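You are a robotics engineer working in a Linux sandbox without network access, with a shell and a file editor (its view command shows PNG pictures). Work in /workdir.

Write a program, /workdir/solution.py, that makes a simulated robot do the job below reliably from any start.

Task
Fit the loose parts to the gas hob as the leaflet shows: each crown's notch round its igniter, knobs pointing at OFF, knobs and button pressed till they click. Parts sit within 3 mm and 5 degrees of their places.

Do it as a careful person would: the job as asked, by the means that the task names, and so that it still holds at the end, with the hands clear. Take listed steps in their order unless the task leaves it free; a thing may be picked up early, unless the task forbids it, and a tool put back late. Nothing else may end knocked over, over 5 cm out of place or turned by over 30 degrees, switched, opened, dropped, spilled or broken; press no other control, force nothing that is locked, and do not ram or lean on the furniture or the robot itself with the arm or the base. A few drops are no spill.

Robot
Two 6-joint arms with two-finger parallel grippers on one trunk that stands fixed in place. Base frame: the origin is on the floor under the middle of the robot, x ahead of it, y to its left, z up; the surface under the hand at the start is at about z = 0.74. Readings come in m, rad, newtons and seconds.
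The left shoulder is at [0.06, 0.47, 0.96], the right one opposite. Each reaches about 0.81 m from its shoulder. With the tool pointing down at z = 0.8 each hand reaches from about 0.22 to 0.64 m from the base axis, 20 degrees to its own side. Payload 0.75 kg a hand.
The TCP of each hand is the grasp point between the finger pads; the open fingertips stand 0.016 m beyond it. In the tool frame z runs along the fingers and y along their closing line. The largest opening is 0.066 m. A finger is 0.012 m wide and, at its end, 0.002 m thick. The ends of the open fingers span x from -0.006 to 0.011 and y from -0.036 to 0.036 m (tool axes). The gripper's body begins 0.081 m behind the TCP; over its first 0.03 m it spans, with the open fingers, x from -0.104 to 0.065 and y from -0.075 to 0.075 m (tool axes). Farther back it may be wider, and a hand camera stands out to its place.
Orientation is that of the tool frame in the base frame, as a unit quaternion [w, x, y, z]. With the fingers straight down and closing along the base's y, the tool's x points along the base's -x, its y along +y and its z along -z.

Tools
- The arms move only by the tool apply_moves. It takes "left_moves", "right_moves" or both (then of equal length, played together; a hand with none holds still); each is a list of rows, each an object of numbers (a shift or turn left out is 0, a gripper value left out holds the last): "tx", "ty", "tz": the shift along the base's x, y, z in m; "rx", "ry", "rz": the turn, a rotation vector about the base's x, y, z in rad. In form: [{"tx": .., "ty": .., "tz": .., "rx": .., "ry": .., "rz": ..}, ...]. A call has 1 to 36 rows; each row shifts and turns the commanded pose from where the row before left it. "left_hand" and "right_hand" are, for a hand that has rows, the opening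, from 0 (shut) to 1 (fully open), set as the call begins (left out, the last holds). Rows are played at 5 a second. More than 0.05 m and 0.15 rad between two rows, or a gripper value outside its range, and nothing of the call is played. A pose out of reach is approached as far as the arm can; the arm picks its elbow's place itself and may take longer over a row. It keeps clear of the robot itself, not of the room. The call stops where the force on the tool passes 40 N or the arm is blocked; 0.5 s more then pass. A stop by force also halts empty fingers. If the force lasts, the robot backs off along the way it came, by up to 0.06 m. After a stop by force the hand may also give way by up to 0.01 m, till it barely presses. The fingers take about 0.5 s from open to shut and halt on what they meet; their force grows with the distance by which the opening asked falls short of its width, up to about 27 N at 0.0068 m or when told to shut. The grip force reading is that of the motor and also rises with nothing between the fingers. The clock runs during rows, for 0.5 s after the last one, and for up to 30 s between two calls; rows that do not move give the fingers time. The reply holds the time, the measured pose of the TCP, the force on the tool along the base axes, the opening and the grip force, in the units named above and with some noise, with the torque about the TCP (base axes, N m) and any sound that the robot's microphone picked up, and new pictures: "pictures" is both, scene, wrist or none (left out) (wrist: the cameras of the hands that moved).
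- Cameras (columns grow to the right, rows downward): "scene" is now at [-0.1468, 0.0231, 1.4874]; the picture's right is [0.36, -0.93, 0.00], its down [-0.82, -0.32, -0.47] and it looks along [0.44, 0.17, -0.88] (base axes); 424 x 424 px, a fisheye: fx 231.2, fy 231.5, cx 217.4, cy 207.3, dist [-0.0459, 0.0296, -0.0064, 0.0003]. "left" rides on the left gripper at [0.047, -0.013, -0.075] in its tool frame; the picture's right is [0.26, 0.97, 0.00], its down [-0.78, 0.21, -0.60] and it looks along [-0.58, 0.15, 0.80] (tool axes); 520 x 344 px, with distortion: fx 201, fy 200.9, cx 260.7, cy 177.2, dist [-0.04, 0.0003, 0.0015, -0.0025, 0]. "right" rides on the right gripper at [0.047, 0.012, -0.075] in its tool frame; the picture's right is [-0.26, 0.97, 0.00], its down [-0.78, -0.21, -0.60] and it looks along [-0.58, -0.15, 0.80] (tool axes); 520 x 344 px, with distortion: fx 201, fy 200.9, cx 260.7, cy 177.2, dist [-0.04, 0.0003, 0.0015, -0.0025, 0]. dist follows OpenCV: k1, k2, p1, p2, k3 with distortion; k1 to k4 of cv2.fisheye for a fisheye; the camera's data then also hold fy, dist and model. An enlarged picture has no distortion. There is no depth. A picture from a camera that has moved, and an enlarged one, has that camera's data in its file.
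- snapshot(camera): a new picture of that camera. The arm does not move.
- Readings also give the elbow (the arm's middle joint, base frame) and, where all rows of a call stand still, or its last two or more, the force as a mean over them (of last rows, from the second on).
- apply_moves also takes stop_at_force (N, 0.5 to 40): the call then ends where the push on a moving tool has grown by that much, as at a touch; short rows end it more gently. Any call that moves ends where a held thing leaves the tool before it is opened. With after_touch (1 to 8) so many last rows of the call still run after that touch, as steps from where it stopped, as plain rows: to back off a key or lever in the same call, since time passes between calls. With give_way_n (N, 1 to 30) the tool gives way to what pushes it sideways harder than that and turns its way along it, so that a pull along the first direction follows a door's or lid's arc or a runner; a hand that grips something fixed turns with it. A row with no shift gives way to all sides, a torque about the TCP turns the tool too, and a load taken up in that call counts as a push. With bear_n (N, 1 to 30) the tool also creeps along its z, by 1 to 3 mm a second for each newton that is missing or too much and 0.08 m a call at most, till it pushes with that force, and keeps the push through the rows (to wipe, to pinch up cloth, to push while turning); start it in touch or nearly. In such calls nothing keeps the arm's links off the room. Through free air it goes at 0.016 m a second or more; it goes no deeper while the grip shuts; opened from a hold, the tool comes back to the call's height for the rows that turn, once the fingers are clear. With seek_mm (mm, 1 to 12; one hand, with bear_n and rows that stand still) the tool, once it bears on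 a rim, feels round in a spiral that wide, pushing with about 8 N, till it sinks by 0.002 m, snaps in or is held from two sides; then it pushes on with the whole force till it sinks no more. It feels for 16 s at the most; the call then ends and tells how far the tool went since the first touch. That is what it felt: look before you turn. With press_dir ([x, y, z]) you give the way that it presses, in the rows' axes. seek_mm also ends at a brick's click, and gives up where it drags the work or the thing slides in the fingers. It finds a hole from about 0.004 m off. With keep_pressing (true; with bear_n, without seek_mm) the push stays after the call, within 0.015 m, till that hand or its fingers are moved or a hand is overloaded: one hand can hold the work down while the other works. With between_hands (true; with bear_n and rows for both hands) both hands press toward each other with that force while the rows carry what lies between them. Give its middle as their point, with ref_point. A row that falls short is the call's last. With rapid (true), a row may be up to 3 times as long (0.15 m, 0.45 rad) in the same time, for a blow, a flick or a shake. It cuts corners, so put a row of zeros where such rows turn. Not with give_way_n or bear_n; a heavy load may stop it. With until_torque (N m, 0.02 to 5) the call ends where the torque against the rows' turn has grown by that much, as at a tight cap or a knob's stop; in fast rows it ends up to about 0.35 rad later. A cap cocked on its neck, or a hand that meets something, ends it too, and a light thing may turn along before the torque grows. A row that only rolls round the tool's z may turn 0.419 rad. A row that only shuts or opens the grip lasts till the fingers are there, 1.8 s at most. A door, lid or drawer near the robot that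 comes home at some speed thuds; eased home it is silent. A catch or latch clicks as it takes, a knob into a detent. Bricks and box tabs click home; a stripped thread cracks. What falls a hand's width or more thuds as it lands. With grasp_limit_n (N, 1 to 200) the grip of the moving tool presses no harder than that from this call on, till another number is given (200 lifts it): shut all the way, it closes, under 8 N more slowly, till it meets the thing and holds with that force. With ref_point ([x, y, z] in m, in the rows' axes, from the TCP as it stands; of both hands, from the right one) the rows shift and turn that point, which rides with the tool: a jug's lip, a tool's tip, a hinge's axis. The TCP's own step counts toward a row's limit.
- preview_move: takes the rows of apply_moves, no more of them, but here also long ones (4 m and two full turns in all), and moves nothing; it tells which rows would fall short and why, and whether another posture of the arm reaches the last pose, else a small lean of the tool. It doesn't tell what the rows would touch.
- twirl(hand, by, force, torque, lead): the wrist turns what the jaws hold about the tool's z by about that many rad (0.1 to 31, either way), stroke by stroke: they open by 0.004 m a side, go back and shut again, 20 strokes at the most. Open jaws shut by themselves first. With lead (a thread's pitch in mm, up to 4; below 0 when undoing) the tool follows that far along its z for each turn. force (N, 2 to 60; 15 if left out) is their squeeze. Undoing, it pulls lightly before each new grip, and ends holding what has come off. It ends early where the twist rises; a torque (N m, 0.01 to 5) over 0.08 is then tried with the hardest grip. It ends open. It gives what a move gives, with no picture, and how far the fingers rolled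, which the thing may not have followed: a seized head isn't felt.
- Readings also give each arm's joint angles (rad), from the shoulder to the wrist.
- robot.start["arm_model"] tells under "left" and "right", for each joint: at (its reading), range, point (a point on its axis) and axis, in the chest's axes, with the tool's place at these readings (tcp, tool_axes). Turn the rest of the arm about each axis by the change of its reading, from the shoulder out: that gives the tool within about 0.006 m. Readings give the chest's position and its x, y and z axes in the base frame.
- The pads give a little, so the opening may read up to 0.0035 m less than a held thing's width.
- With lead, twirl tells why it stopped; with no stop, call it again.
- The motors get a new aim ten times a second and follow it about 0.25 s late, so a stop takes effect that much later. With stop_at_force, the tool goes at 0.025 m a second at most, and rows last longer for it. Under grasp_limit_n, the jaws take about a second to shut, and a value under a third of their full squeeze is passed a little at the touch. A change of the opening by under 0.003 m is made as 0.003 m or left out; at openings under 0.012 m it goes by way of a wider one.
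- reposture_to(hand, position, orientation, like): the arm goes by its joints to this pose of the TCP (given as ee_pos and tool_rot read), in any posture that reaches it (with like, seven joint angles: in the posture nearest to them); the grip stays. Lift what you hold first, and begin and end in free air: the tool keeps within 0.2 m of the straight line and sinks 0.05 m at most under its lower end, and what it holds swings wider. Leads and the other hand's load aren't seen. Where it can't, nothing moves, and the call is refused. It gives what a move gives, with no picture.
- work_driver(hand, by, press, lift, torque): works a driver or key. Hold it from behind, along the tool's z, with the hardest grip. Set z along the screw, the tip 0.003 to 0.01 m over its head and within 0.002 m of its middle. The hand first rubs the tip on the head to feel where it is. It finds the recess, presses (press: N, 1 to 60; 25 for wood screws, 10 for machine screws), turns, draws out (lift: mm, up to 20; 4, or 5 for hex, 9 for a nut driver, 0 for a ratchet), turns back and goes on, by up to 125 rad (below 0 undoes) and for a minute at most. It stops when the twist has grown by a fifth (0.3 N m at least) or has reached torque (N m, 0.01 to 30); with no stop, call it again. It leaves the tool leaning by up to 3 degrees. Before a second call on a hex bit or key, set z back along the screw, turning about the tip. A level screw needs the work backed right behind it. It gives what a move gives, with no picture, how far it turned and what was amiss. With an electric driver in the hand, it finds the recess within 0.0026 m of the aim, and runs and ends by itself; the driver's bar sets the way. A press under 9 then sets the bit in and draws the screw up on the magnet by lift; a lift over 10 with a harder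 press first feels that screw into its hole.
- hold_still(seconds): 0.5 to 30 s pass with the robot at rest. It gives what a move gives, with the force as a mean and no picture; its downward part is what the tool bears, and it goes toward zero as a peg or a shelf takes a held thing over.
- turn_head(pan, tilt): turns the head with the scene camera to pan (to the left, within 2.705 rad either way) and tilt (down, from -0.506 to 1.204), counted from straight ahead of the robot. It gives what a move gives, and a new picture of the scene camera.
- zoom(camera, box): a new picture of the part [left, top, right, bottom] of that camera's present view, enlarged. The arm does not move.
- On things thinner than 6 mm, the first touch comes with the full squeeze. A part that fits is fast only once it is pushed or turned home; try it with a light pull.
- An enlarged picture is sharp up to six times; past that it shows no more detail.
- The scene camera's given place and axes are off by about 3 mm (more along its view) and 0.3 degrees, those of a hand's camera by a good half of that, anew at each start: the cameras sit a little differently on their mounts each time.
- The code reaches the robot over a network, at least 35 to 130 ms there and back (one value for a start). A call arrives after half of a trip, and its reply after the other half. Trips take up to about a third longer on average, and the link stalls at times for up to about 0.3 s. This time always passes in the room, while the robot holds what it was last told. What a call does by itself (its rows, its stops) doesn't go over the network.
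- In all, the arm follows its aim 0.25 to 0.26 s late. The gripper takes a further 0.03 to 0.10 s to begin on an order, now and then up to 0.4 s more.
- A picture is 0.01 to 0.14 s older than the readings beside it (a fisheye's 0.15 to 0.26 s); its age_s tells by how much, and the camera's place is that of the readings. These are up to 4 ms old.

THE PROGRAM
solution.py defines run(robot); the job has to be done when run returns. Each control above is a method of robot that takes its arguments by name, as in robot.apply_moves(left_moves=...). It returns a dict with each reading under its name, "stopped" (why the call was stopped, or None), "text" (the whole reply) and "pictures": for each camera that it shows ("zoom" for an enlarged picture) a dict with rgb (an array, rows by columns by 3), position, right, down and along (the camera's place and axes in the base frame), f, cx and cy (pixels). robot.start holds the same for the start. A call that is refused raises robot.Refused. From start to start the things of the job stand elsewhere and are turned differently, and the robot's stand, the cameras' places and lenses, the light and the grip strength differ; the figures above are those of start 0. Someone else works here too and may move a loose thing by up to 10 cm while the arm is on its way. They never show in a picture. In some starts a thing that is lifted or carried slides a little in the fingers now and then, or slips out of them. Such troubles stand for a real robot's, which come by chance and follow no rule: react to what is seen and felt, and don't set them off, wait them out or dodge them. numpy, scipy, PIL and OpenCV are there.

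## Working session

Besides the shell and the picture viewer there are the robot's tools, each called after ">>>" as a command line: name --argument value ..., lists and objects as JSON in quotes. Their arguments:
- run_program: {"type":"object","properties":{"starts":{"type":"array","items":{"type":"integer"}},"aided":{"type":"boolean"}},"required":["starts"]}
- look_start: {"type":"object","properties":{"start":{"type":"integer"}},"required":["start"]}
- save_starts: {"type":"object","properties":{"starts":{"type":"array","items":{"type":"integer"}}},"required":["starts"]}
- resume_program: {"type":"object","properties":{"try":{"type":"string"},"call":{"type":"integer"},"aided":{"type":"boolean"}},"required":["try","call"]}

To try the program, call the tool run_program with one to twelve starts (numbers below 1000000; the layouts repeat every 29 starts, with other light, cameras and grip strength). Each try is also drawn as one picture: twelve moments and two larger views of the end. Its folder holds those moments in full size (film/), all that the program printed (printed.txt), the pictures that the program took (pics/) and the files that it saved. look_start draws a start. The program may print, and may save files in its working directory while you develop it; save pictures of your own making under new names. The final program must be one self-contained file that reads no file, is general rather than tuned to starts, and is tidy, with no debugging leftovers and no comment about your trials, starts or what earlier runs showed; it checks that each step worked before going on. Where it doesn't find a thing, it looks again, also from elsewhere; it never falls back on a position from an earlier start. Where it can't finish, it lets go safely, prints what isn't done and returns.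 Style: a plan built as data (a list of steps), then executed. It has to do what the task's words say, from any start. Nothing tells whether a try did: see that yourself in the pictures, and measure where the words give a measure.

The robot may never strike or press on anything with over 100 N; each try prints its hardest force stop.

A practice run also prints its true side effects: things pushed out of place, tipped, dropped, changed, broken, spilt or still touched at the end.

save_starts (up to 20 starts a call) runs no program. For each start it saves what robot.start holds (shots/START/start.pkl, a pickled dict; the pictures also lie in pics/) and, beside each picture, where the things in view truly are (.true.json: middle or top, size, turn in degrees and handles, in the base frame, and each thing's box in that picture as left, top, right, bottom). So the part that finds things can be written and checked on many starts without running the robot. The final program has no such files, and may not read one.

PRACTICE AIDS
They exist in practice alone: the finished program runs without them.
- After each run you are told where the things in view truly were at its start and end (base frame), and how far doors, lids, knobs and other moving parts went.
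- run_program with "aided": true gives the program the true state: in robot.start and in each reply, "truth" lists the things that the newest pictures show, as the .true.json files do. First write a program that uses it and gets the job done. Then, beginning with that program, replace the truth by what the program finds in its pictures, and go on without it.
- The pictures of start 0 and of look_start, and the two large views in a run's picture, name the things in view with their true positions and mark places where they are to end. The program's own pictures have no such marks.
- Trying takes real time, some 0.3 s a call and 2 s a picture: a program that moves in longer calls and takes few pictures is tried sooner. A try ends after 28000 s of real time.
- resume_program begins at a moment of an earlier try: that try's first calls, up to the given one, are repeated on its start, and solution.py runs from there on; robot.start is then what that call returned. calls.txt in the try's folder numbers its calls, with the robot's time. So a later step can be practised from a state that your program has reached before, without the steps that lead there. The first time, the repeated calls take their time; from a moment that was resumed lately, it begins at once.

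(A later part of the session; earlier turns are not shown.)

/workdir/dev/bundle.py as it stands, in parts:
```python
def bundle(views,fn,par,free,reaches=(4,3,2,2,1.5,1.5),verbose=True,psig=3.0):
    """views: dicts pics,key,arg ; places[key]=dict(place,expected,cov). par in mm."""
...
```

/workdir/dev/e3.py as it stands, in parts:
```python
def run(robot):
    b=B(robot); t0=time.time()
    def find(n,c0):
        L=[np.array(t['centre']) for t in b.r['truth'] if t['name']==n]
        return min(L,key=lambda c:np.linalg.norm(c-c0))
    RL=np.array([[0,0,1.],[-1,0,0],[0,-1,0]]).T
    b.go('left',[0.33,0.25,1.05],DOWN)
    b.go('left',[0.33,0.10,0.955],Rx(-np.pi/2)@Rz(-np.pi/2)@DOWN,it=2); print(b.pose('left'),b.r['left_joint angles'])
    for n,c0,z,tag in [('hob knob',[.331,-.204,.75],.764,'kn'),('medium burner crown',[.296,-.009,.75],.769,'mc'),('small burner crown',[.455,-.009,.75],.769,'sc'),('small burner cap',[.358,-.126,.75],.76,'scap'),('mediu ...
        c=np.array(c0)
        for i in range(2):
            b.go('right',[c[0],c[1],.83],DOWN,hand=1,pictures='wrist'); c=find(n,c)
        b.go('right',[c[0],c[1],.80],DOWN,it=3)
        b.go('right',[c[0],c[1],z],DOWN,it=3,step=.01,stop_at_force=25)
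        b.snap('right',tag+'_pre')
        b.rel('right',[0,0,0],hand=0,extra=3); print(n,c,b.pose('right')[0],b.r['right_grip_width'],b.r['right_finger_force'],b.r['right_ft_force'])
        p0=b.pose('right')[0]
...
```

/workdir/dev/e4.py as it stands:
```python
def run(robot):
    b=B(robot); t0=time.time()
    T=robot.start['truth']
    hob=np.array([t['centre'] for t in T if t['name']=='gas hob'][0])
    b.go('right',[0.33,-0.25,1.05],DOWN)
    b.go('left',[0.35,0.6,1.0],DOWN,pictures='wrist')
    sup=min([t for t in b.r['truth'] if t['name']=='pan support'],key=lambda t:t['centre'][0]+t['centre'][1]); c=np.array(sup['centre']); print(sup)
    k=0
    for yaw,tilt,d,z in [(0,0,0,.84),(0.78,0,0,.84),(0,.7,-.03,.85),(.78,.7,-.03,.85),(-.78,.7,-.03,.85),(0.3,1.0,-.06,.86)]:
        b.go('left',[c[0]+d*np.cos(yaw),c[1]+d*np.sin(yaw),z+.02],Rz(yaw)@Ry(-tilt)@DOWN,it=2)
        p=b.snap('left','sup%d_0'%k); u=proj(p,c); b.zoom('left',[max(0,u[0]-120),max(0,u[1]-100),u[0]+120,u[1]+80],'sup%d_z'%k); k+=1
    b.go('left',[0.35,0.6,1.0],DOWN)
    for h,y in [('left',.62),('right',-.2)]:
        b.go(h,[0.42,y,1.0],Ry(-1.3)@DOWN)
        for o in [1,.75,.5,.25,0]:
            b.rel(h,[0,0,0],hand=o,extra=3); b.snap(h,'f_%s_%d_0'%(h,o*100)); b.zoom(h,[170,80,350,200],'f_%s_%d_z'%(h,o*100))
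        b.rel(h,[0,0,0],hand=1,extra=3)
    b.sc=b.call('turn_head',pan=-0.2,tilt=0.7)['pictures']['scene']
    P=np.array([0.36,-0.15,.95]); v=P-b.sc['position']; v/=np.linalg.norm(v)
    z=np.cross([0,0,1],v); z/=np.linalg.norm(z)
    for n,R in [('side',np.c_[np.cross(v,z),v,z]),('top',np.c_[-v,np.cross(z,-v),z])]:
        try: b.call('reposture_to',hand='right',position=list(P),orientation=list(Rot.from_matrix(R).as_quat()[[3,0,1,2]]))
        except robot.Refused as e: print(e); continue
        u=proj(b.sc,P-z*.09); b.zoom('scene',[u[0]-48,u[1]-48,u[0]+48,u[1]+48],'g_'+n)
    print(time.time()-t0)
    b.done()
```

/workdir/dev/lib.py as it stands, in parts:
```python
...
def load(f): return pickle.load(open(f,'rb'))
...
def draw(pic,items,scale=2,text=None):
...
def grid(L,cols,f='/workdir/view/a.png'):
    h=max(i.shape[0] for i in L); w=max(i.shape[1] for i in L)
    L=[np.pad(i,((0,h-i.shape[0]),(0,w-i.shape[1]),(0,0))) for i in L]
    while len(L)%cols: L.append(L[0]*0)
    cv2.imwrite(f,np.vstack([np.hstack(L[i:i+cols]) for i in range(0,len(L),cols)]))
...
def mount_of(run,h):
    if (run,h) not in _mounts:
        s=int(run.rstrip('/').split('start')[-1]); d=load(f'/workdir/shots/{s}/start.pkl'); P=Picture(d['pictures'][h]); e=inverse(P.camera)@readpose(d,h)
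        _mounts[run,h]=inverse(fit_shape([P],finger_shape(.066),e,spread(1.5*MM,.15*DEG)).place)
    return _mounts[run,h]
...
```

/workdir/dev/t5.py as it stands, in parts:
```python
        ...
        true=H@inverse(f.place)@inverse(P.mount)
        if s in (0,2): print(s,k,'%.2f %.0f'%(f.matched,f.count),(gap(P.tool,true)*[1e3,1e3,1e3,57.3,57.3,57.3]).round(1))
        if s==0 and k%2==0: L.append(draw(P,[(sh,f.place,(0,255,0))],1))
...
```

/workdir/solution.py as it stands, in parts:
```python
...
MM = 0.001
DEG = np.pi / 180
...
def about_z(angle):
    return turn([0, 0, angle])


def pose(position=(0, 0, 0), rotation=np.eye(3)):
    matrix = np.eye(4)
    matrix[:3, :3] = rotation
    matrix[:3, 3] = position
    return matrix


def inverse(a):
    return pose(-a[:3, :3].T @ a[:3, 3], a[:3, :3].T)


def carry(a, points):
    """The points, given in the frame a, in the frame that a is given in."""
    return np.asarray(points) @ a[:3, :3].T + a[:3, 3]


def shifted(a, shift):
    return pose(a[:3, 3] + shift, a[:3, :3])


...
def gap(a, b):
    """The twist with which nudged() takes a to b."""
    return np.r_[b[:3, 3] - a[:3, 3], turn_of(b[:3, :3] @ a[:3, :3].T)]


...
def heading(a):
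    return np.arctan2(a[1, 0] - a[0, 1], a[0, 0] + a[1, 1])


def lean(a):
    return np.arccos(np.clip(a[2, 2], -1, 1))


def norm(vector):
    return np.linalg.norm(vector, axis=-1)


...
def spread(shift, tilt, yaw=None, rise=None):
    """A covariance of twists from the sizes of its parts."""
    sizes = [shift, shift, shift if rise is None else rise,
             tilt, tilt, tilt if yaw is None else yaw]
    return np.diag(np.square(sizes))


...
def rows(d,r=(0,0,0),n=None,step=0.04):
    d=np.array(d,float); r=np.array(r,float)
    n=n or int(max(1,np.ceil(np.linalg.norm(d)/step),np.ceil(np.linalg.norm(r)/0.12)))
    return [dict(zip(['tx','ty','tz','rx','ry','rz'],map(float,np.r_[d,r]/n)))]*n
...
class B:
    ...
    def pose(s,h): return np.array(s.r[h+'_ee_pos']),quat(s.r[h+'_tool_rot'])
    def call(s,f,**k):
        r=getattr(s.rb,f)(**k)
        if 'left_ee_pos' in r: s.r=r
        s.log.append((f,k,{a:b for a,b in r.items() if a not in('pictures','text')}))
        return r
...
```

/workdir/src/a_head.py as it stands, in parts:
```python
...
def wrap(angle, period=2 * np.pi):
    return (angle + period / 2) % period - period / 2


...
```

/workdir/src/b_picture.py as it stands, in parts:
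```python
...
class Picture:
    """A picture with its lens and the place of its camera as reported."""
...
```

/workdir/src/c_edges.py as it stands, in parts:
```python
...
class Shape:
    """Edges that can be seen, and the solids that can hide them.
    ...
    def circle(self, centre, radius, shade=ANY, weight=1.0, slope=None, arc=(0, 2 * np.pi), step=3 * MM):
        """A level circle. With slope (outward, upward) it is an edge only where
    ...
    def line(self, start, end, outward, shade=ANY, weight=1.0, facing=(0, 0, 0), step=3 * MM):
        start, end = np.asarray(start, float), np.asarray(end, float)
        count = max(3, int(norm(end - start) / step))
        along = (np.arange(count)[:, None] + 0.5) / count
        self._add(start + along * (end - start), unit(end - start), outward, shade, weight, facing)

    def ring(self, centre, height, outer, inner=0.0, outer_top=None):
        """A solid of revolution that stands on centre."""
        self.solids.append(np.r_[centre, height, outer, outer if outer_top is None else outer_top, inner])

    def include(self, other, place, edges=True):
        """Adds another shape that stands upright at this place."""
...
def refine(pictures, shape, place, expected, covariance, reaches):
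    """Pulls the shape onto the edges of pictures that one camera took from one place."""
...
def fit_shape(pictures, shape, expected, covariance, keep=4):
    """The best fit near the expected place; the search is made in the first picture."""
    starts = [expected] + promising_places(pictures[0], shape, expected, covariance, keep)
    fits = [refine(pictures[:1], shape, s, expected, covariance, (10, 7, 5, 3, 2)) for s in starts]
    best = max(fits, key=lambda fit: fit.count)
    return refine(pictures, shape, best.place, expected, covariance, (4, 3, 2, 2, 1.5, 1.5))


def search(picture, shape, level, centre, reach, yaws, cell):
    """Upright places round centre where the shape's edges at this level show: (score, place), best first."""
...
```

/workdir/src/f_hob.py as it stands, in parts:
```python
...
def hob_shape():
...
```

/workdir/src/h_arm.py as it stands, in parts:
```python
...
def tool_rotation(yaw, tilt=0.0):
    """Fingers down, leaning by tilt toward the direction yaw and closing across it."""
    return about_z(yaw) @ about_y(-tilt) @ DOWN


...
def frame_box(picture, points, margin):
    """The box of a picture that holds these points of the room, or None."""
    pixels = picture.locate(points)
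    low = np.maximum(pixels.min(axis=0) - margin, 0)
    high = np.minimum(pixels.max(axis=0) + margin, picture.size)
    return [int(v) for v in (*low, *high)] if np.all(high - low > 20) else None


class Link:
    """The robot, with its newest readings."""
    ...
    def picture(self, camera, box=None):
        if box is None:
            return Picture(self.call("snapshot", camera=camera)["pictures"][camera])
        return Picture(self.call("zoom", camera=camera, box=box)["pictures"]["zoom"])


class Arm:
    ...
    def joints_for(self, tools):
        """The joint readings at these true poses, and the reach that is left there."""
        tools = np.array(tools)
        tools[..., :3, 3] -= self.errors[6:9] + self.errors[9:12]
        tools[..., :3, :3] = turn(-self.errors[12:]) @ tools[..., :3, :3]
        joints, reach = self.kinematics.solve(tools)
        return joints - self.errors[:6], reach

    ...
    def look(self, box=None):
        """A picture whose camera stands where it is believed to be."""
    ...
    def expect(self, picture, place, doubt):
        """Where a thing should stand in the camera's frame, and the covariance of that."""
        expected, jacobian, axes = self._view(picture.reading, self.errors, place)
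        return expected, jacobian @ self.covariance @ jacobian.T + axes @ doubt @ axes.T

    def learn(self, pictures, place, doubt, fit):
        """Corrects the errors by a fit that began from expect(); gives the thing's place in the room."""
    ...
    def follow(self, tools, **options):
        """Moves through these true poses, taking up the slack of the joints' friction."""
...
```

```bash
cd /workdir; cat > dev/rec.py <<'E'
import pickle,time
np.set_printoptions(precision=4,suppress=True,linewidth=170)
def keep(n,pics,**k):
    D=[]
    for i,p in enumerate(pics):
        d=dict(p.__dict__); d['_blurred']={}; D.append(d)
    pickle.dump((D,k),open(n+'.pkl','wb'))
def mmdeg(g): return (g*[1e3,1e3,1e3,57.3,57.3,57.3]).round(1)
E
cat >> dev/lib.py <<'E'
def kept(f):
    D,k=load(f); L=[]
    for d in D:
        p=Picture.__new__(Picture); p.__dict__.update(d); L.append(p)
    return L,k
def mmdeg(g): return (g*[1e3,1e3,1e3,57.3,57.3,57.3]).round(1)
E
cat > dev/e7.py <<'E'
def run(robot):
    t0=time.time(); link=Link(robot); arms={n:Arm(link,n) for n in('left','right')}; sh=hob_shape()
    truth=[t for t in robot.start['truth']]
    for n,a in arms.items():
        s=1 if n=='left' else -1
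        a.follow(a.arc(a.tool,pose([.1,s*.72,1.1],tool_rotation(s*1.4))))
    P=Picture(link.call('turn_head',pan=.35,tilt=.85)['pictures']['scene'])
    H=search(P,sh,2*MM,np.array([.45,.2,.783]),.35,np.arange(-20,21,4)*DEG,4*MM)[0][1]
    Z=link.picture('scene',frame_box(P,carry(H,sh.rows[:,:3]),5))
    f=fit_shape([Z],sh,inverse(Z.camera)@H,spread(6*MM,1*DEG)); T=Z.camera@f.place; H=pose([*T[:2,3],.783],about_z(heading(T))); fix=H@inverse(T)
    print('hob',f.matched,T[:3,3],lean(T)/DEG,heading(T)/DEG,Z.rgb.shape)
    k=0
    for y in (-.40,-.66,.42,.66):
        for x in (-.1,.15):
            c=H[:3,3]+[x,y,-.03]; b=frame_box(P,c+np.array([[a,b,0] for a in(-.15,.15) for b in(-.16,.16)]),0)
            Z=link.picture('scene',b); Z.camera=fix@Z.camera; keep('head%d'%k,[Z],H=H); k+=1
    r=link.call('hold_still',seconds=.5)
    for t in r.get('truth',[]):
        if not any(norm(np.array(t['centre'])-u['centre'])<.01 for u in truth): truth.append(t)
    off=H[:3,3]-np.array([t['centre'] for t in truth if t['name']=='gas hob'][0]); off[2]=0
    for n,a in arms.items():
        d=H[:3,3]-a.kinematics.shoulder; yaw=np.arctan2(d[1],d[0]); r=np.clip(norm(d[:2])-.15,.25,.52)
        for i,(z,dy,tilt,dr) in enumerate([(1.02,0,0,0),(.93,.6,0,0),(.93,-.3,.4,.08)]):
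            p=a.kinematics.shoulder+about_z(yaw)[:,0]*(r+dr); p[2]=z
            a.follow(a.arc(a.tool,pose(p,tool_rotation(yaw+dy,tilt))),rest=1)
            P=a.look(); e,c=a.expect(P,H,np.zeros((6,6))); t=time.time(); f=fit_shape([P],sh,e,c,keep=8); b=P.camera
            keep('cal_%s%d'%(n,i),[P],e=e,c=c)
            a.learn([P],H,np.zeros((6,6)),f); print(n,i,'%.2f %.0f'%(f.matched,f.count),mmdeg(gap(b,P.camera)),(a.errors[:6]/DEG).round(1),(a.errors[6:9]*1e3).round(1),'%.1fs'%(time.time()-t))
        names=['pan support'] if n=='left' else ['medium burner crown','small burner crown','medium burner cap','small burner cap','hob knob','spark button cap']
        for name in names:
            L=sorted([t for t in truth if t['name']==name],key=lambda t:norm(np.array(t['centre'])-a.kinematics.shoulder))
            if not L: continue
            t=L[0]; c=np.array(t['centre'])+off; c[2]=.74; d=c-a.kinematics.shoulder; yaw=np.arctan2(d[1],d[0]); base=max(0,(norm(d[:2])-.56)/.17)
            big=name=='pan support'; R=t['size'][0]/2
            for i,(dy,tilt,back,up) in enumerate([(0,0,0,.09),(0,0,0,.05),(.9,0,0,.05),(-.9,0,0,.05),(0,.5,.03,.06),(0,-.3,0,.07)]):
                T=pose(c+[0,0,up+.015+big*.04],tool_rotation(yaw+dy,max(tilt,base) if base else tilt)); T[:3,3]-=about_z(yaw+dy)[:,0]*back
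                if a.joints_for(T)[1]<.003: continue
                if i==0: a.follow(a.arc(a.tool,shifted(T,[0,0,.06])))
                a.follow(a.arc(a.tool,T),rest=1)
                if i in (1,4):
                    E=[]
                    for j in range(4):
                        E.append(mmdeg(gap(a.tool,T))[:3]); a.line(T)
                    print('   settle',*E,mmdeg(gap(a.tool,T)))
                P=a.look(); b=frame_box(P,c+np.array([[x,y,z] for x in(-R,R) for y in(-R,R) for z in (0,t['size'][2])]),8)
                pics=[a.look(b)] if b else []
                keep('%s_%d'%(name.replace(' ','_'),i),pics+[P],c=c,yaw=t['yaw'],cov=a.expect(P,pose(c),np.zeros((6,6)))[1])
            a.follow(a.arc(a.tool,shifted(a.tool,[0,0,.08])))
        s=1 if n=='left' else -1
        a.follow(a.arc(a.tool,pose([.1,s*.72,1.1],tool_rotation(s*1.4))))
    print(time.time()-t0)
E
cat src/[a-z]_*.py dev/rec.py dev/e7.py > solution.py
```

```text
(no output)
```

>>> run_program --starts '[2,6,17]' --aided true

```text
start 2: the program ran to its end; ended at 244 s after 224 calls; force stops 0; side effects: none; picture: runs/012_start2/film.png
truly, at the start (base frame, m): medium burner crown middle [0.517, 0.073, 0.751], turned 71.0 degrees; medium burner cap middle [0.682, -0.108, 0.746], turned -143.0 degrees; pan support middle [0.345, 0.773, 0.763], turned -96.0 degrees; medium burner crown middle [0.31, 0.054, 0.751], turned -150.0 degrees; medium burner cap middle [0.541, -0.077, 0.746], turned -131.0 degrees; pan support middle [0.582, 0.757, 0.763], turned -71.0 degrees; small burner crown middle [0.408, 0.032, 0.751], turned -92.0 degrees; small burner cap middle [0.422, -0.164, 0.746], turned 1.0 degrees; pan support middle [0.423, 0.948, 0.763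], turned 179.0 degrees; hob knob middle [0.278, -0.118, 0.752], turned 172.0 degrees; hob knob middle [0.423, -0.231, 0.752], turned -169.0 degrees; hob knob middle [0.386, -0.071, 0.752], turned -7.0 degrees; spark button cap middle [0.29, -0.211, 0.748], turned -165.0 degrees; gas hob middle [0.44, 0.4, 0.773], turned -90.0 degrees
truly, at the end (base frame, m): medium burner crown middle [0.517, 0.073, 0.751], turned 71.0 degrees; medium burner cap middle [0.682, -0.108, 0.746], turned -143.0 degrees; pan support middle [0.345, 0.773, 0.763], turned -96.0 degrees; medium burner crown middle [0.31, 0.054, 0.751], turned -150.0 degrees; medium burner cap middle [0.541, -0.077, 0.746], turned -131.0 degrees; pan support middle [0.582, 0.757, 0.763], turned -71.0 degrees; small burner crown middle [0.408, 0.032, 0.751], turned -92.0 degrees; small burner cap middle [0.422, -0.164, 0.746], turned 1.0 degrees; pan support middle [0.423, 0.948, 0.763], turned 179.0 degrees; hob knob middle [0.278, -0.118, 0.752], turned 172.0 degrees; hob knob middle [0.423, -0.231, 0.752], turned -169.0 degrees; hob knob middle [0.386, -0.071, 0.752], turned -7.0 degrees; spark button cap middle [0.29, -0.211, 0.748], turned -165.0 degrees
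hob 0.9233231773838113 [0.4408 0.3942 0.7856] 0.05634083528787027 -0.19266863776980908 (424, 424, 3)
left 0 0.77 373 [-0.5 -4.  -3.2  0.1 -0.7 -1.3] [ 0.5  0.   0.1 -0.2 -0.8 -0.8] [-1.5 -3.  -2.2] 0.4s
left 1 0.75 251 [ 1.  -0.4 -0.1  0.   0.1  0.1] [ 0.5 -0.1 -0.2 -0.2 -0.4 -0.7] [-0.9 -3.1 -3.7] 0.1s
left 2 0.74 251 [-0.3 -0.3 -0.2  0.1 -0.1  0. ] [ 0.6 -0.1 -0.1 -0.2 -0.4 -0.6] [-1.  -3.2 -3.7] 0.1s
   settle [0.4 0.9 3.8] [0.1 1.6 4.6] [0.8 1.9 4.2] [-0.1  0.2  0.4] [-1.2 -1.7 -3.  -0.5  0.5  0.1]
   settle [-0.3 -2.3  3.2] [-1.5  0.7  0.7] [ 0.4  0.2 -0.1] [ 0.2  1.  -0.1] [ 0.4  0.7 -0.2 -0.3 -0.2 -0.1]
right 0 0.76 403 [-1.5 -5.2  2.9  2.6  2.4 -2.8] [-0.9 -0.2 -0.1  3.3 -1.1  2.3] [-1.3 -8.1  0.4] 0.3s
right 1 0.83 268 [-1.3  0.6 -0.  -0.   0.   0.1] [-0.8 -0.2 -0.1  3.2 -1.1  2.4] [-1.9 -7.9  0.6] 0.1s
right 2 0.76 219 [-0.3  0.2 -0.4  0.2 -0.1 -0. ] [-0.7 -0.2 -0.2  3.2 -1.1  2.5] [-1.6 -8.2 -0.1] 0.1s
   settle [1.4 2.  7.5] [ 2.1  2.5 10.9] [ 0.9 -0.3  1.4] [ 0.2 -1.3 -1.8] [0.8 1.7 1.8 0.1 0.2 0. ]
   settle [0.1 2.1 9.9] [-2.   0.4  2. ] [0.7 0.9 0.2] [1.2 0.8 0.1] [ 0.4 -1.2 -1.4 -0.   0.1 -0.3]
   settle [2.  1.8 3.4] [ 1.3 -0.3  2.6] [ 0.9 -0.2  1.9] [-0.3  0.2 -0.3] [-0.5  0.  -0.8  0.1  0.1 -0.1]
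   settle [-0.1  3.4 11.2] [-1.2  3.   3.8] [0.7 1.  2.2] [-0.5 -1.6 -2.4] [ 2.4 -0.1  0.5 -0.2 -0.1 -0.3]
   settle [3.3 1.1 3. ] [ 1.4 -0.5  2.8] [ 0.7 -1.7  1. ] [-0.9 -0.4 -1.4] [-0.5 -0.1 -1.  -0.   0.1 -0.1]
   settle [ 3.3  1.2 12.1] [-0.5  0.6  2.2] [-0.6 -0.4 -0.8] [-0.2  0.   0.2] [-0.2  0.  -0.  -0.   0.  -0. ]
   settle [2.6 2.  2.1] [3.  2.  3.2] [-0.  -0.6  0.4] [-0.4 -0.2  0.9] [-0.5 -0.1  0.1 -0.1  0.1  0.1]
   settle [ 0.2 -2.2  5.6] [-0.5 -0.8  1.2] [-0.2  0.5  0.7] [-0.4 -1.2 -1.6] [-0.4 -0.5 -1.5 -0.2  0.3  0.1]
   settle [1.  2.8 1. ] [1.8 2.8 2.6] [ 0.6 -1.   1.2] [-1.  -0.7  0.3] [-0.3 -0.4 -1.1 -0.   0.3  0. ]
   settle [ 0.1 -2.7  3.2] [ 0.9 -0.   1.7] [0.3 0.2 0.2] [ 0.1  0.3 -0.4] [ 0.3  1.1  0.3  0.2  0.1 -0.1]
   settle [1.  2.8 0.8] [2.1 2.5 2.6] [ 1.1 -0.   0.9] [-0.1 -1.2 -0.1] [-0.7 -0.9 -0.9  0.   0.1 -0.2]
   settle [-6.3 -5.3 -0.1] [-5.5 -4.5 -0.7] [-5.8 -4.1 -2.4] [-5.5 -4.  -2.6] [-5.7 -3.8 -2.6 -0.6  0.1  0.2]
218.91044807434082

start 6: the program ran to its end; ended at 263 s after 222 calls; force stops 0; side effects: none; picture: runs/012_start6/film.png
truly, at the start (base frame, m): medium burner crown middle [0.67, 0.136, 0.751], turned -46.0 degrees; medium burner cap middle [0.587, -0.127, 0.746], turned 65.0 degrees; pan support middle [0.291, 0.744, 0.763], turned -94.0 degrees; medium burner crown middle [0.302, 0.067, 0.751], turned -2.0 degrees; medium burner cap middle [0.411, -0.053, 0.746], turned 10.0 degrees; pan support middle [0.541, 0.766, 0.763], turned -97.0 degrees; small burner crown middle [0.435, 0.073, 0.751], turned -152.0 degrees; small burner cap middle [0.234, -0.099, 0.746], turned 123.0 degrees; pan support middle [0.349, 0.915, 0.763], turned 174.0 degrees; hob knob middle [0.409, -0.196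, 0.752], turned 30.0 degrees; hob knob middle [0.263, -0.008, 0.752], turned -90.0 degrees; hob knob middle [0.564, 0.016, 0.752], turned 128.0 degrees; spark button cap middle [0.25, -0.16, 0.748], turned 23.0 degrees; gas hob middle [0.39, 0.4, 0.773], turned -90.0 degrees
truly, at the end (base frame, m): medium burner crown middle [0.67, 0.136, 0.751], turned -46.0 degrees; medium burner cap middle [0.587, -0.127, 0.746], turned 65.0 degrees; pan support middle [0.291, 0.744, 0.763], turned -94.0 degrees; medium burner crown middle [0.302, 0.067, 0.751], turned -2.0 degrees; medium burner cap middle [0.411, -0.053, 0.746], turned 10.0 degrees; pan support middle [0.541, 0.766, 0.763], turned -97.0 degrees; small burner crown middle [0.435, 0.073, 0.751], turned -152.0 degrees; small burner cap middle [0.234, -0.099, 0.746], turned 123.0 degrees; pan support middle [0.349, 0.915, 0.763], turned 174.0 degrees; hob knob middle [0.409, -0.196, 0.752], turned 30.0 degrees; hob knob middle [0.263, -0.008, 0.752], turned -90.0 degrees; hob knob middle [0.564, 0.016, 0.752], turned 128.0 degrees; spark button cap middle [0.25, -0.16, 0.748], turned 23.0 degrees
hob 0.9507268994308217 [0.3954 0.3978 0.7859] 0.16948539970832158 0.0234634007032849 (424, 424, 3)
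left 0 0.86 410 [ 5.9  3.9 -3.2  1.8  0.2 -5.6] [ 0.6  0.2  0.1 -1.7  0.2 -4.7] [ 5.8 -1.9 -2.1] 0.4s
left 1 0.83 265 [ 1.  -0.8 -0.3  0.1  0.  -0.2] [ 0.6  0.1 -0.2 -1.8  0.7 -4.8] [ 6.5 -2.7 -4.2] 0.1s
left 2 0.85 249 [-0.4  0.1 -0.2  0.1  0.2 -0.1] [ 0.7  0.2 -0.2 -1.9  0.7 -4.7] [ 6.4 -2.4 -3.7] 0.1s
   settle [ 0.1 -1.4  0.2] [-0.4 -0.3  0.6] [0.9 0.4 1.8] [0.  0.4 1. ] [-0.5  0.2 -0.1 -0.2  0.1  0.3]
   settle [-1.3 -1.6  1.9] [ 0.7 -0.1  0.9] [-0.7  0.6  0.1] [-0.2  0.4  0. ] [ 1.2 -0.5 -0.1  0.1 -0.1 -0.5]
right 0 0.72 353 [ 4.1 -2.8 -3.1 -1.2  0.4 -3.7] [-0.7  0.1  0.2  0.   0.9  3. ] [ 1.3 -0.4 -2.2] 0.3s
right 1 0.68 225 [ 0.3 -0.4 -0.3 -0.1 -0.1  0. ] [-0.8  0.2  0.3 -0.   0.8  2.9] [ 1.3 -0.7 -1.5] 0.1s
right 2 0.69 237 [-0.3 -0.1  0.2  0.2  0.2 -0.1] [-0.5  0.2  0.3  0.1  0.8  3.3] [ 3.5 -1.8 -1.4] 0.1s
   settle [-0.2  2.2  3.3] [0.3 0.6 3.7] [0.5 0.  0.6] [-0.  -2.3 -1.4] [ 1.1  0.2  0.4  0.   0.1 -0.2]
   settle [ 1.6  2.3 11.1] [-1.   0.8  2.5] [-0.5 -0.3 -1.3] [0.2 0.8 0.2] [-0.9 -0.  -1.5 -0.1  0.2  0. ]
   settle [1.5 2.  4. ] [-0.3 -1.  -0. ] [-0.8 -1.  -1.3] [1.7 2.2 6. ] [ 0.3  0.1  0.8 -0.1 -0.2  0.3]
   settle [ 0.5  1.6 12.5] [-1.2  0.7  0.9] [ 0.2 -0.3 -0.1] [-0.2  0.1 -0.5] [-0.  -0.1 -0.6 -0.2  0.1  0.1]
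   settle [1.4 0.9 1.5] [1.2 1.9 3.8] [0.2 0.8 0.8] [-2.2 -1.1 -1.1] [-0.5 -0.7 -0.1 -0.3 -0.1 -0.1]
   settle [1.8 0.4 5.5] [ 1.4 -1.3  1.6] [-0.2  0.9  0.6] [0.1 1.2 0.5] [-0.1 -0.9 -1.  -0.3 -0.4  0.3]
   settle [1.3 3.  0.6] [1.1 2.7 2.8] [1.  1.7 1.6] [ 0.2  0.1 -0. ] [-0.2 -1.2 -0.7 -0.2  0.1 -0.1]
   settle [-10.3  -1.2   5. ] [-10.3  -1.1   4.9] [-10.1  -1.1   4.8] [-10.1  -1.    4.8] [-10.1  -0.9   4.7   4.3  -2.6   6.4]
   settle [0.3 0.4 2.3] [1.  1.2 1.9] [-0.4  0.2  1.3] [-0.3  0.6  1. ] [ 0.2  0.3 -0.1  0.  -0.1 -0.1]
   settle [ 0.1 -2.5  3.5] [-0.6  0.6  1.5] [-0.5  0.1 -0.1] [ 0.1 -0.1 -0.1] [ 0.1  0.9 -0.5  0.2  0.1  0.3]
   settle [1.2 2.3 1.2] [2.  2.9 2.2] [0.1 0.8 1.1] [ 0.3 -0.   1. ] [ 0.4 -0.3 -0.   0.1 -0.1  0. ]
   settle [-1.9  0.6  3.4] [-0.1 -0.7  0.2] [ 0.4 -0.1  0.3] [ 0.4 -0.7 -0.9] [-1.9 -2.5 -2.6 -1.   1.  -0. ]
232.20351219177246

start 17: the program ran to its end; ended at 266 s after 222 calls; force stops 0; side effects: none; picture: runs/012_start17/film.png
truly, at the start (base frame, m): medium burner crown middle [0.57, 0.029, 0.751], turned 36.0 degrees; medium burner cap middle [0.535, -0.212, 0.746], turned 51.0 degrees; pan support middle [0.28, 0.705, 0.763], turned -80.0 degrees; medium burner crown middle [0.345, 0.0, 0.751], turned -103.0 degrees; medium burner cap middle [0.558, -0.088, 0.746], turned 120.0 degrees; pan support middle [0.525, 0.714, 0.763], turned -92.0 degrees; small burner crown middle [0.439, 0.015, 0.751], turned -177.0 degrees; small burner cap middle [0.34, -0.288, 0.746], turned 59.0 degrees; pan support middle [0.452, 0.908, 0.763], turned 138.0 degrees; hob knob middle [0.302, -0.219, 0.752], turned -87.0 degrees; hob knob middle [0.391, -0.086, 0.752], turned -8.0 degrees; hob knob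 middle [0.315, -0.137, 0.752], turned -155.0 degrees; spark button cap middle [0.237, -0.029, 0.748], turned 109.0 degrees; gas hob middle [0.39, 0.35, 0.773], turned -90.0 degrees
truly, at the end (base frame, m): medium burner crown middle [0.57, 0.029, 0.751], turned 36.0 degrees; medium burner cap middle [0.535, -0.212, 0.746], turned 51.0 degrees; pan support middle [0.28, 0.705, 0.763], turned -80.0 degrees; medium burner crown middle [0.345, 0.0, 0.751], turned -103.0 degrees; medium burner cap middle [0.558, -0.088, 0.746], turned 120.0 degrees; pan support middle [0.525, 0.714, 0.763], turned -92.0 degrees; small burner crown middle [0.392, 0.076, 0.751], turned -178.0 degrees; small burner cap middle [0.34, -0.288, 0.746], turned 59.0 degrees; pan support middle [0.452, 0.908, 0.763], turned 138.0 degrees; hob knob middle [0.302, -0.219, 0.752], turned -87.0 degrees; hob knob middle [0.391, -0.086, 0.752], turned -8.0 degrees; hob knob middle [0.315, -0.137, 0.752], turned -155.0 degrees; spark button cap middle [0.237, -0.029, 0.748], turned 109.0 degrees
hob 0.8989344492234592 [0.3993 0.3544 0.7932] 0.5851437465695936 0.06408299793839858 (424, 424, 3)
left 0 0.74 359 [ 7.   5.9 -3.8 -0.1 -1.4 -2.3] [-0.2  0.1  0.  -0.4 -1.5 -2.5] [ 3.2  3.2 -2.3] 0.3s
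left 1 0.73 235 [ 1.  -0.4 -0.2 -0.1  0.   0.2] [-0.3 -0.  -0.2 -0.4 -1.1 -2.5] [ 3.7  2.8 -4. ] 0.1s
left 2 0.70 227 [-0.1 -0.5 -0.  -0.1  0.3 -0. ] [ 0.1 -0.  -0.2 -0.4 -1.1 -2. ] [ 4.4  4.4 -3.9] 0.1s
   settle [ 1.1 -0.9  0.2] [0.6 0.8 0.9] [-0.5  1.3  0.5] [ 0.2 -1.8 -0.5] [-0.1 -0.5  0.5 -0.  -0.1  0.5]
   settle [-2.3 -2.2  0. ] [-0.2  1.8  1.1] [0.9 0.4 0.3] [-0.9  0.4 -0.5] [-0.5 -1.2 -1.1 -0.1  0.  -0.3]
right 0 0.67 283 [ 9.1  4.7 -2.2 -2.  -3.2 -1.3] [-0.   0.2  0.1 -3.7  0.3  0.7] [ 2.7  7.3 -0. ] 0.3s
right 1 0.73 249 [-1.4  0.8 -0.5 -0.2 -0.1 -0.2] [ 0.1  0.2  0.1 -3.9  0.3  1. ] [ 2.6  7.7 -0.2] 0.1s
right 2 0.69 262 [-1.6  1.7  0.1  0.4  0.4 -0. ] [ 1.   0.2 -0.  -3.9  0.4  2. ] [ 9.   5.4 -1.1] 0.1s
   settle [1.1 1.3 1.9] [0.7 1.  4. ] [-0.1 -0.6  1. ] [ 0.  -0.5  0.2] [ 0.8  1.   0.1  0.2 -0.3  0. ]
   settle [ 3.  -0.1 10.6] [ 1.8 -1.2  2. ] [-1.2  1.  -1.2] [-1.3  0.4 -1.6] [ 1.3 -0.7 -0.4 -0.   0.   0.2]
   settle [1.  2.8 5.8] [1.9 2.5 5.3] [-0.2 -0.7 -0.4] [ 0.6  0.7 -0.1] [-0.9 -1.3 -1.8 -0.1  0.2 -0.1]
   settle [-0.6  0.7 11.6] [0.1 1.7 1.9] [0.1 0.7 0.3] [-1.7 -2.4 -3.2] [-0.9 -1.8 -2.6 -0.3 -0.   0.1]
   settle [ 2.3 -0.   1. ] [3.1 0.2 3.6] [1.1 0.4 2.3] [-0.8  0.2  0.2] [-1.8  0.  -1.1 -0.2  0.4 -0.2]
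   settle [ 3.6 -2.6 10.8] [0.2 0.2 0.6] [-0.4  0.2  0.4] [-1.6 -0.2 -0.4] [-0.6  0.4 -0.  -0.1  0.1  0.1]
   settle [2.8 2.2 2.4] [2.6 1.4 2.5] [1.7 0.5 1.9] [-0.1  0.8  0.5] [-0.9 -0.5 -0.3  0.1  0.3 -0.1]
   settle [-0.3 -1.9  3.1] [ 0.6 -1.4  0.1] [ 1.9 -0.6  0. ] [-0.5 -0.3 -1.2] [ 1.4 -0.   0.2 -0.3 -0.3  0.2]
   settle [-0.3  1.2  2.7] [0.4 2.7 3.2] [0.4 0.4 1.3] [-0.4 -0.4 -0.2] [-0.6 -0.5 -0.6 -0.   0.1  0.1]
   settle [-1.7 -0.3  1.8] [ 0.4 -1.4  1.7] [ 0.3 -1.9 -0.9] [ 1.4 -2.1 -0.6] [ 1.5 -2.  -0.6 -0.4 -0.  -0.6]
   settle [ 0.3 -0.6  3.4] [1.4 0.5 4.2] [0.6 0.8 2.8] [ 1.6 -0.4  1.4] [ 0.6 -1.2 -0.6 -0.2 -0.1  0.1]
   settle [-9.2 -0.2  2.5] [-9.2 -0.1  2.5] [-9.2 -0.   2.4] [-9.2 -0.   2.3] [-9.3 -0.   2.1  0.2 -0.8  1.9]
233.3241138458252
```

```bash
cd /workdir; cat > dev/t11.py <<'E'
exec(open('dev/lib.py').read())
L=[]
for n in ['medium_burner_crown','small_burner_crown','hob_knob']:
    for s,i in [(2,1),(2,4),(6,2),(6,5),(17,3)]:
        try: P,k=kept(f'runs/012_start{s}/{n}_{i}.pkl')
        except Exception as e: print(e); continue
        print(n,s,i,P[0].rgb.shape,P[0].focal,k['yaw']); L.append(draw(P[0],[],360/max(P[0].size)))
grid(L,5)
E
python3 dev/t11.py
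```

```text
medium_burner_crown 2 1 (347, 520, 3) [359. 359.] -150.0
medium_burner_crown 2 4 (347, 520, 3) [423.2 423.2] -150.0
medium_burner_crown 6 2 (347, 520, 3) [409.4 409.4] -2.0
medium_burner_crown 6 5 (347, 520, 3) [395.9 395.9] -2.0
medium_burner_crown 17 3 (347, 520, 3) [454.8 454.8] -103.0
small_burner_crown 2 1 (347, 520, 3) [402.1 402.1] -92.0
small_burner_crown 2 4 (347, 520, 3) [525.9 525.9] -92.0
small_burner_crown 6 2 (347, 520, 3) [482. 482.] -152.0
small_burner_crown 6 5 (347, 520, 3) [547.4 547.4] -152.0
small_burner_crown 17 3 (347, 520, 3) [426.8 426.8] -177.0
hob_knob 2 1 (347, 520, 3) [650.2 650.2] 172.0
hob_knob 2 4 (347, 520, 3) [729.4 729.4] 172.0
hob_knob 6 2 (347, 520, 3) [725. 725.] 30.0
hob_knob 6 5 (347, 520, 3) [850.4 850.4] 30.0
hob_knob 17 3 (347, 520, 3) [703. 703.] -87.0
```

View /workdir/view/a.png

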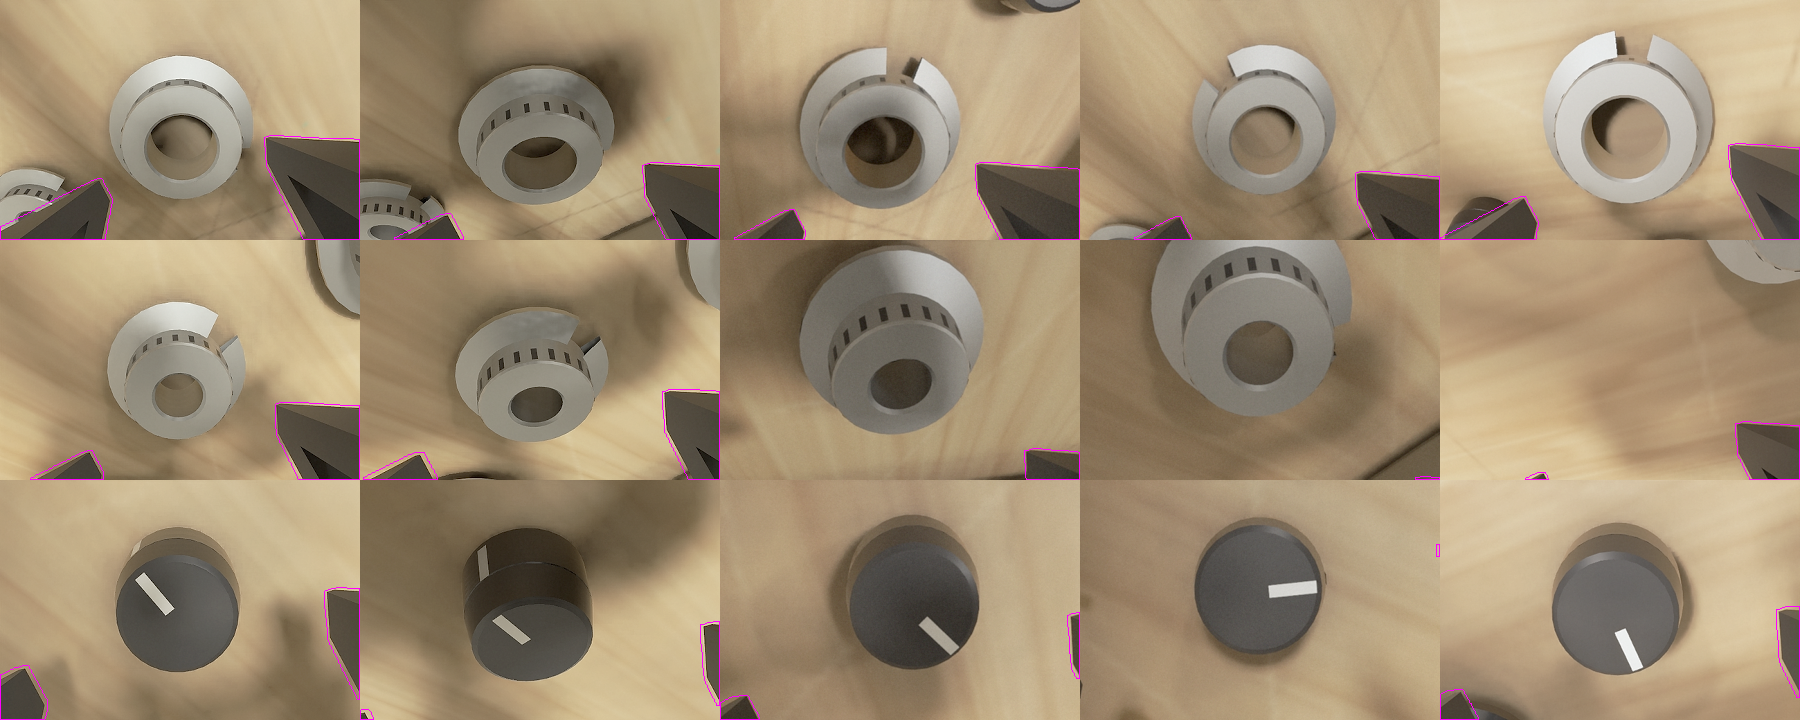

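```bash
cd /workdir; cat > dev/t12.py <<'E'
exec(open('dev/lib.py').read()); exec(open('dev/bundle.py').read())
def crown(p,a=None):
    sh=Shape(); Z=lambda z:mm(0,0,z); n=p['notch']*DEG
    sh.circle(Z(22.5),p['ro']*MM,ANY,1,slope=(1,0),step=.002)
    sh.circle(Z(22.5),p['ron']*MM,ANY,.5,slope=(-1,0),step=.002)
    sh.circle(Z(22.5),p['ri']*MM,ANY,1,slope=(-1,0),step=.002)
    sh.circle(Z(22.5),p['rif']*MM,ANY,.7,slope=(1,0),step=.002)
    sh.circle(Z(p['zf']),p['rf']*MM,ANY,1,arc=(.25,2*np.pi-.25),step=.002)
    for s in (1,-1):
        a=mm(p['ro']+1.5,s*p['w0'],p['zc']); b=mm(p['rf']-1.5,s*p['w1'],p['zf']+.7)
        sh.line(a,b,[0,-s,0],ANY,1,step=.0007)
    sh.ring(Z(7),.0155,p['ro']*MM,p['ri']*MM)
    return sh
def knob(p,a=None):
    sh=Shape(); Z=lambda z:mm(0,0,z)
    sh.circle(Z(p['zc']),p['r']*MM,DARK,1,slope=(1,0),step=.0015)
    sh.circle(Z(p['zc']),p['rn']*MM,ANY,.5,slope=(-1,0),step=.0015)
    sh.circle(Z(p['z0']),p['r0']*MM,ANY,.5,slope=(-1,0),step=.0015)
    for s in (1,-1): sh.line(mm(5.5,s*p['w'],24.2),mm(15.5,s*p['w'],24.2),[0,s,0],LIGHT,step=.001)
    sh.line(mm(p['x0'],-1,24.2),mm(p['x0'],1,24.2),[-1,0,0],LIGHT); sh.line(mm(p['x1'],-1,24.2),mm(p['x1'],1,24.2),[1,0,0],LIGHT)
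    return sh
def cap(p,a=None):
    sh=Shape(); Z=lambda z:mm(0,0,z)
    sh.circle(Z(p['zc']),p['r']*MM,DARK,1,slope=(1,0),step=.002)
    sh.circle(Z(p['zc']),p['rn']*MM,DARK,1,slope=(-1,0),step=.002)
    return sh
def button(p,a=None):
    sh=Shape(); Z=lambda z:mm(0,0,z)
    sh.circle(Z(p['zc']),p['r']*MM,ANY,1,slope=(1,0),step=.001)
    sh.circle(Z(p['zc']),p['rn']*MM,ANY,.5,slope=(-1,0),step=.001)
    sh.circle(Z(p['z0']),p['r0']*MM,ANY,.5,slope=(-1,0),step=.001)
    return sh
def support(p,a=None):
    sh=Shape(); Z=lambda z:mm(0,0,z); bar=Shape()
    arc=(.2,np.pi/2-.2)
    bar.circle(Z(p['z1']),p['ro']*MM,DARK,slope=(1,0),arc=arc); bar.circle(Z(p['z0']),p['ro']*MM,DARK,slope=(-1,0),arc=arc)
    bar.circle(Z(p['z1']),p['ri']*MM,LIGHT,slope=(-1,0),arc=arc); bar.circle(Z(p['z0']),p['ri']*MM,LIGHT,slope=(1,0),arc=arc)
    for s in (1,-1):
        o=np.array([0,s,0])
        bar.line(mm(24,s*p['w'],p['zt']),mm(70,s*p['w'],p['zt']),o,DARK,facing=-o,step=.002); bar.line(mm(24,s*p['w'],p['zb']),mm(60,s*p['w'],p['zb']),o,DARK,facing=o,step=.002)
    o=np.array([-1,0,0])
    bar.line(mm(p['x0'],-1.5,p['zt']),mm(p['x0'],1.5,p['zt']),o,DARK,facing=-o); bar.line(mm(p['x0'],-1.5,p['zb']),mm(p['x0'],1.5,p['zb']),o,DARK,facing=o)
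    bar.line(mm(p['x1'],-1.5,p['zt']),mm(p['x1'],1.5,p['zt']),-o,DARK,facing=o)
    for k in range(4): sh.include(bar,pose(rotation=about_z(k*np.pi/2)))
    return sh
K={'medium_burner_crown':(crown,dict(ro=29,ron=28.5,ri=16.5,rif=16.5,zf=7,rf=36.5,notch=10,w0=6,w1=7,zc=11),22.5,360),
'small_burner_crown':(crown,dict(ro=22,ron=21.5,ri=9.5,rif=9.5,zf=7,rf=29.5,notch=10,w0=6,w1=7,zc=11),22.5,360),
'hob_knob':(knob,dict(zc=22.5,r=18,rn=18,z0=0,r0=18,w=1.6,x0=4,x1=17),23,360),
'medium_burner_cap':(cap,dict(zc=10,r=31,rn=31),10,0),'small_burner_cap':(cap,dict(zc=10,r=24,rn=24),10,0),
'spark_button_cap':(button,dict(zc=15,r=9,rn=9,z0=0,r0=9),15,0),
'pan_support':(support,dict(z1=15,z0=9,ro=73,ri=67,w=3,zt=46,zb=36,x0=21,x1=74),45,90)}
for n in sys.argv[1:]:
    fn,par,level,per=K[n]; views=[]; places={}; L=[]; sh=fn(par)
    for s in (2,6,17):
        for i in range(6):
            try: pics,k=kept(f'runs/012_start{s}/{n}_{i}.pkl')
            except Exception: continue
            P=pics[0]
            F=search(P,sh,level*MM,k['c'],.02,np.arange(0,per,4)*DEG if level>23 else [0.],.7*MM if level<40 else 1.5*MM)
            if not F or F[0][0]<.25: continue
            best=None
            for yaw in (np.arange(0,360,5)*DEG if per==360 else [0]):
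                W=F[0][1]@pose(rotation=about_z(yaw)); e=inverse(P.camera)@W
                A=np.kron(np.eye(2),P.camera[:3,:3].T); cov=A@spread(2*MM,.3*DEG,3*DEG,.7*MM)@A.T
                f=refine([P],sh,e,e,cov,(6,4,3,2))
                if best is None or f.count>best[0].count: best=f,e,cov
            f,e,cov=best; W=P.camera@f.place
            if f.matched<.3: continue
            print(n,s,i,'%.2f %.2f'%(F[0][0],f.matched),((W[:3,3]-k['c'])*1e3).round(1),'yaw-truth %.1f'%(wrap(heading(W)-k['yaw']*DEG)/DEG))
            places[s,i]=dict(place=f.place,expected=e,cov=cov); views.append(dict(pics=[P],key=(s,i)))
    bundle((views,places),fn,par,[k for k in par if k not in('notch',)],(8,6,4,3,2,2,1.5,1.5))
    sh=fn(par)
    for v in views[::2][:8]: P=v['pics'][0]; L.append(draw(P,[(sh,places[v['key']]['place'],(0,255,0))],.9))
    grid(L,4,f'view/{n}.png')
E
python3 dev/t12.py medium_burner_crown small_burner_crown hob_knob pan_support | awk 'NR%3==0 || /median/'; python3 dev/t12.py medium_burner_cap small_burner_cap spark_button_cap | awk 'NR%4==0 || /median/'; python3 - <<'E'
import cv2,numpy as np
I=[cv2.imread(f'/workdir/view/{n}.png') for n in ['medium_burner_crown','hob_knob','pan_support']]
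cv2.imwrite('/workdir/view/a.png',np.vstack([I[0],I[1][:I[1].shape[0]//2],I[2]]))
E
```

```text
medium_burner_crown 2 2 0.80 0.57 [ 0.8 -3.4  0.1] yaw-truth -85.0
medium_burner_crown 2 5 0.77 0.59 [-0.8 -2.2 -0. ] yaw-truth -91.3
medium_burner_crown 6 2 0.76 0.38 [ 0.9 -0.6 -0.2] yaw-truth -91.6
medium_burner_crown 6 5 0.75 0.37 [-1.2 -1.7 -0.2] yaw-truth -91.5
medium_burner_crown 17 2 0.79 0.51 [ 0.9 -1.3 -0.4] yaw-truth -91.3
ro=28.12(0.05) ron=28.76(0.06) ri=16.83(0.05) rif=16.17(0.05) zf=8.61(0.10) rf=36.55(0.06) w0=5.81(0.07) w1=7.00(0.07) zc=11.24(0.32) | median miss 0.26, <1px 0.89
small_burner_crown 2 2 0.72 0.48 [ 0.7 -1.3  0.3] yaw-truth -67.3
small_burner_crown 2 5 0.76 0.52 [ 0.  -0.5 -0.2] yaw-truth -89.0
small_burner_crown 6 3 0.63 0.33 [-7.3 -1.1 -0.3] yaw-truth -118.4
small_burner_crown 17 0 0.76 0.45 [ 0.1 -3.3 -0.2] yaw-truth -67.3
ro=21.79(0.06) ron=21.91(0.07) ri=10.04(0.06) rif=9.58(0.06) zf=9.10(0.11) rf=29.86(0.06) w0=5.93(0.25) w1=7.42(0.31) zc=10.62(0.64) | median miss 0.29, <1px 0.89
hob_knob 2 2 0.69 0.36 [-0.  -4.8  0. ] yaw-truth 89.1
hob_knob 6 2 0.67 0.41 [-0.9 -4.1  0. ] yaw-truth 90.0
hob_knob 17 4 0.49 0.34 [-1.2  0.6 -0.2] yaw-truth 87.1
zc=22.83(0.19) r=17.43(0.08) rn=18.20(0.08) z0=0.87(0.34) r0=17.17(0.11) w=1.59(0.02) x0=4.18(0.12) x1=16.30(0.10) | median miss 0.44, <1px 0.77
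pan_support 2 0 0.63 0.43 [ 3.6 -2.3 -0.3] yaw-truth 134.6
pan_support 2 3 0.67 0.40 [ 2.  -0.9 -0.2] yaw-truth 134.6
pan_support 6 0 0.68 0.36 [-1.6  1.3 -0.3] yaw-truth 135.4
pan_support 6 4 0.64 0.38 [-2.7 -0.4 -0.3] yaw-truth 134.9
pan_support 17 1 0.64 0.37 [-1.5 -2.2 -0.5] yaw-truth 135.0
pan_support 17 4 0.65 0.43 [-3.1 -2.6 -0.4] yaw-truth 135.4
z1=15.39(0.85) z0=8.68(0.88) ro=71.15(0.34) ri=65.42(0.32) w=2.69(0.03) zt=44.55(0.71) zb=36.73(0.75) x0=21.78(0.12) x1=73.90(0.36) | median miss 0.16, <1px 0.98
medium_burner_cap 2 3 0.91 0.76 [1.5 2.2 0.3] yaw-truth 131.0
medium_burner_cap 6 2 0.84 0.34 [-0.8 -2.5 -0.2] yaw-truth -10.0
medium_burner_cap 17 2 0.90 0.32 [-0.  -1.6 -0.1] yaw-truth -51.0
zc=9.72(0.76) r=30.47(0.17) rn=30.48(0.18) | median miss 0.25, <1px 0.84
small_burner_cap 2 3 0.92 0.95 [2.2 1.6 0.7] yaw-truth -1.0
small_burner_cap 6 1 0.91 0.30 [-3.4  0.8 -0.1] yaw-truth -123.0
small_burner_cap 17 0 0.96 0.42 [-1.3 -1.8 -0.1] yaw-truth -59.0
small_burner_cap 17 4 0.84 0.50 [ 0.9 -0.1 -0.1] yaw-truth -59.0
zc=10.40(0.79) r=24.08(0.14) rn=24.06(0.15) | median miss 0.18, <1px 0.85
spark_button_cap 2 1 0.93 0.88 [ 1.1 -0.3  0.3] yaw-truth 165.0
spark_button_cap 2 5 0.79 0.78 [ 0.5 -1.5  0.1] yaw-truth 165.0
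spark_button_cap 6 5 0.95 0.33 [-2.5  0.8 -0. ] yaw-truth -23.0
spark_button_cap 17 3 0.93 0.43 [-1.5 -1.8 -0.1] yaw-truth -109.0
zc=15.28(0.70) r=8.78(0.05) rn=8.82(0.05) z0=0.42(0.79) r0=8.68(0.06) | median miss 0.30, <1px 0.86
```

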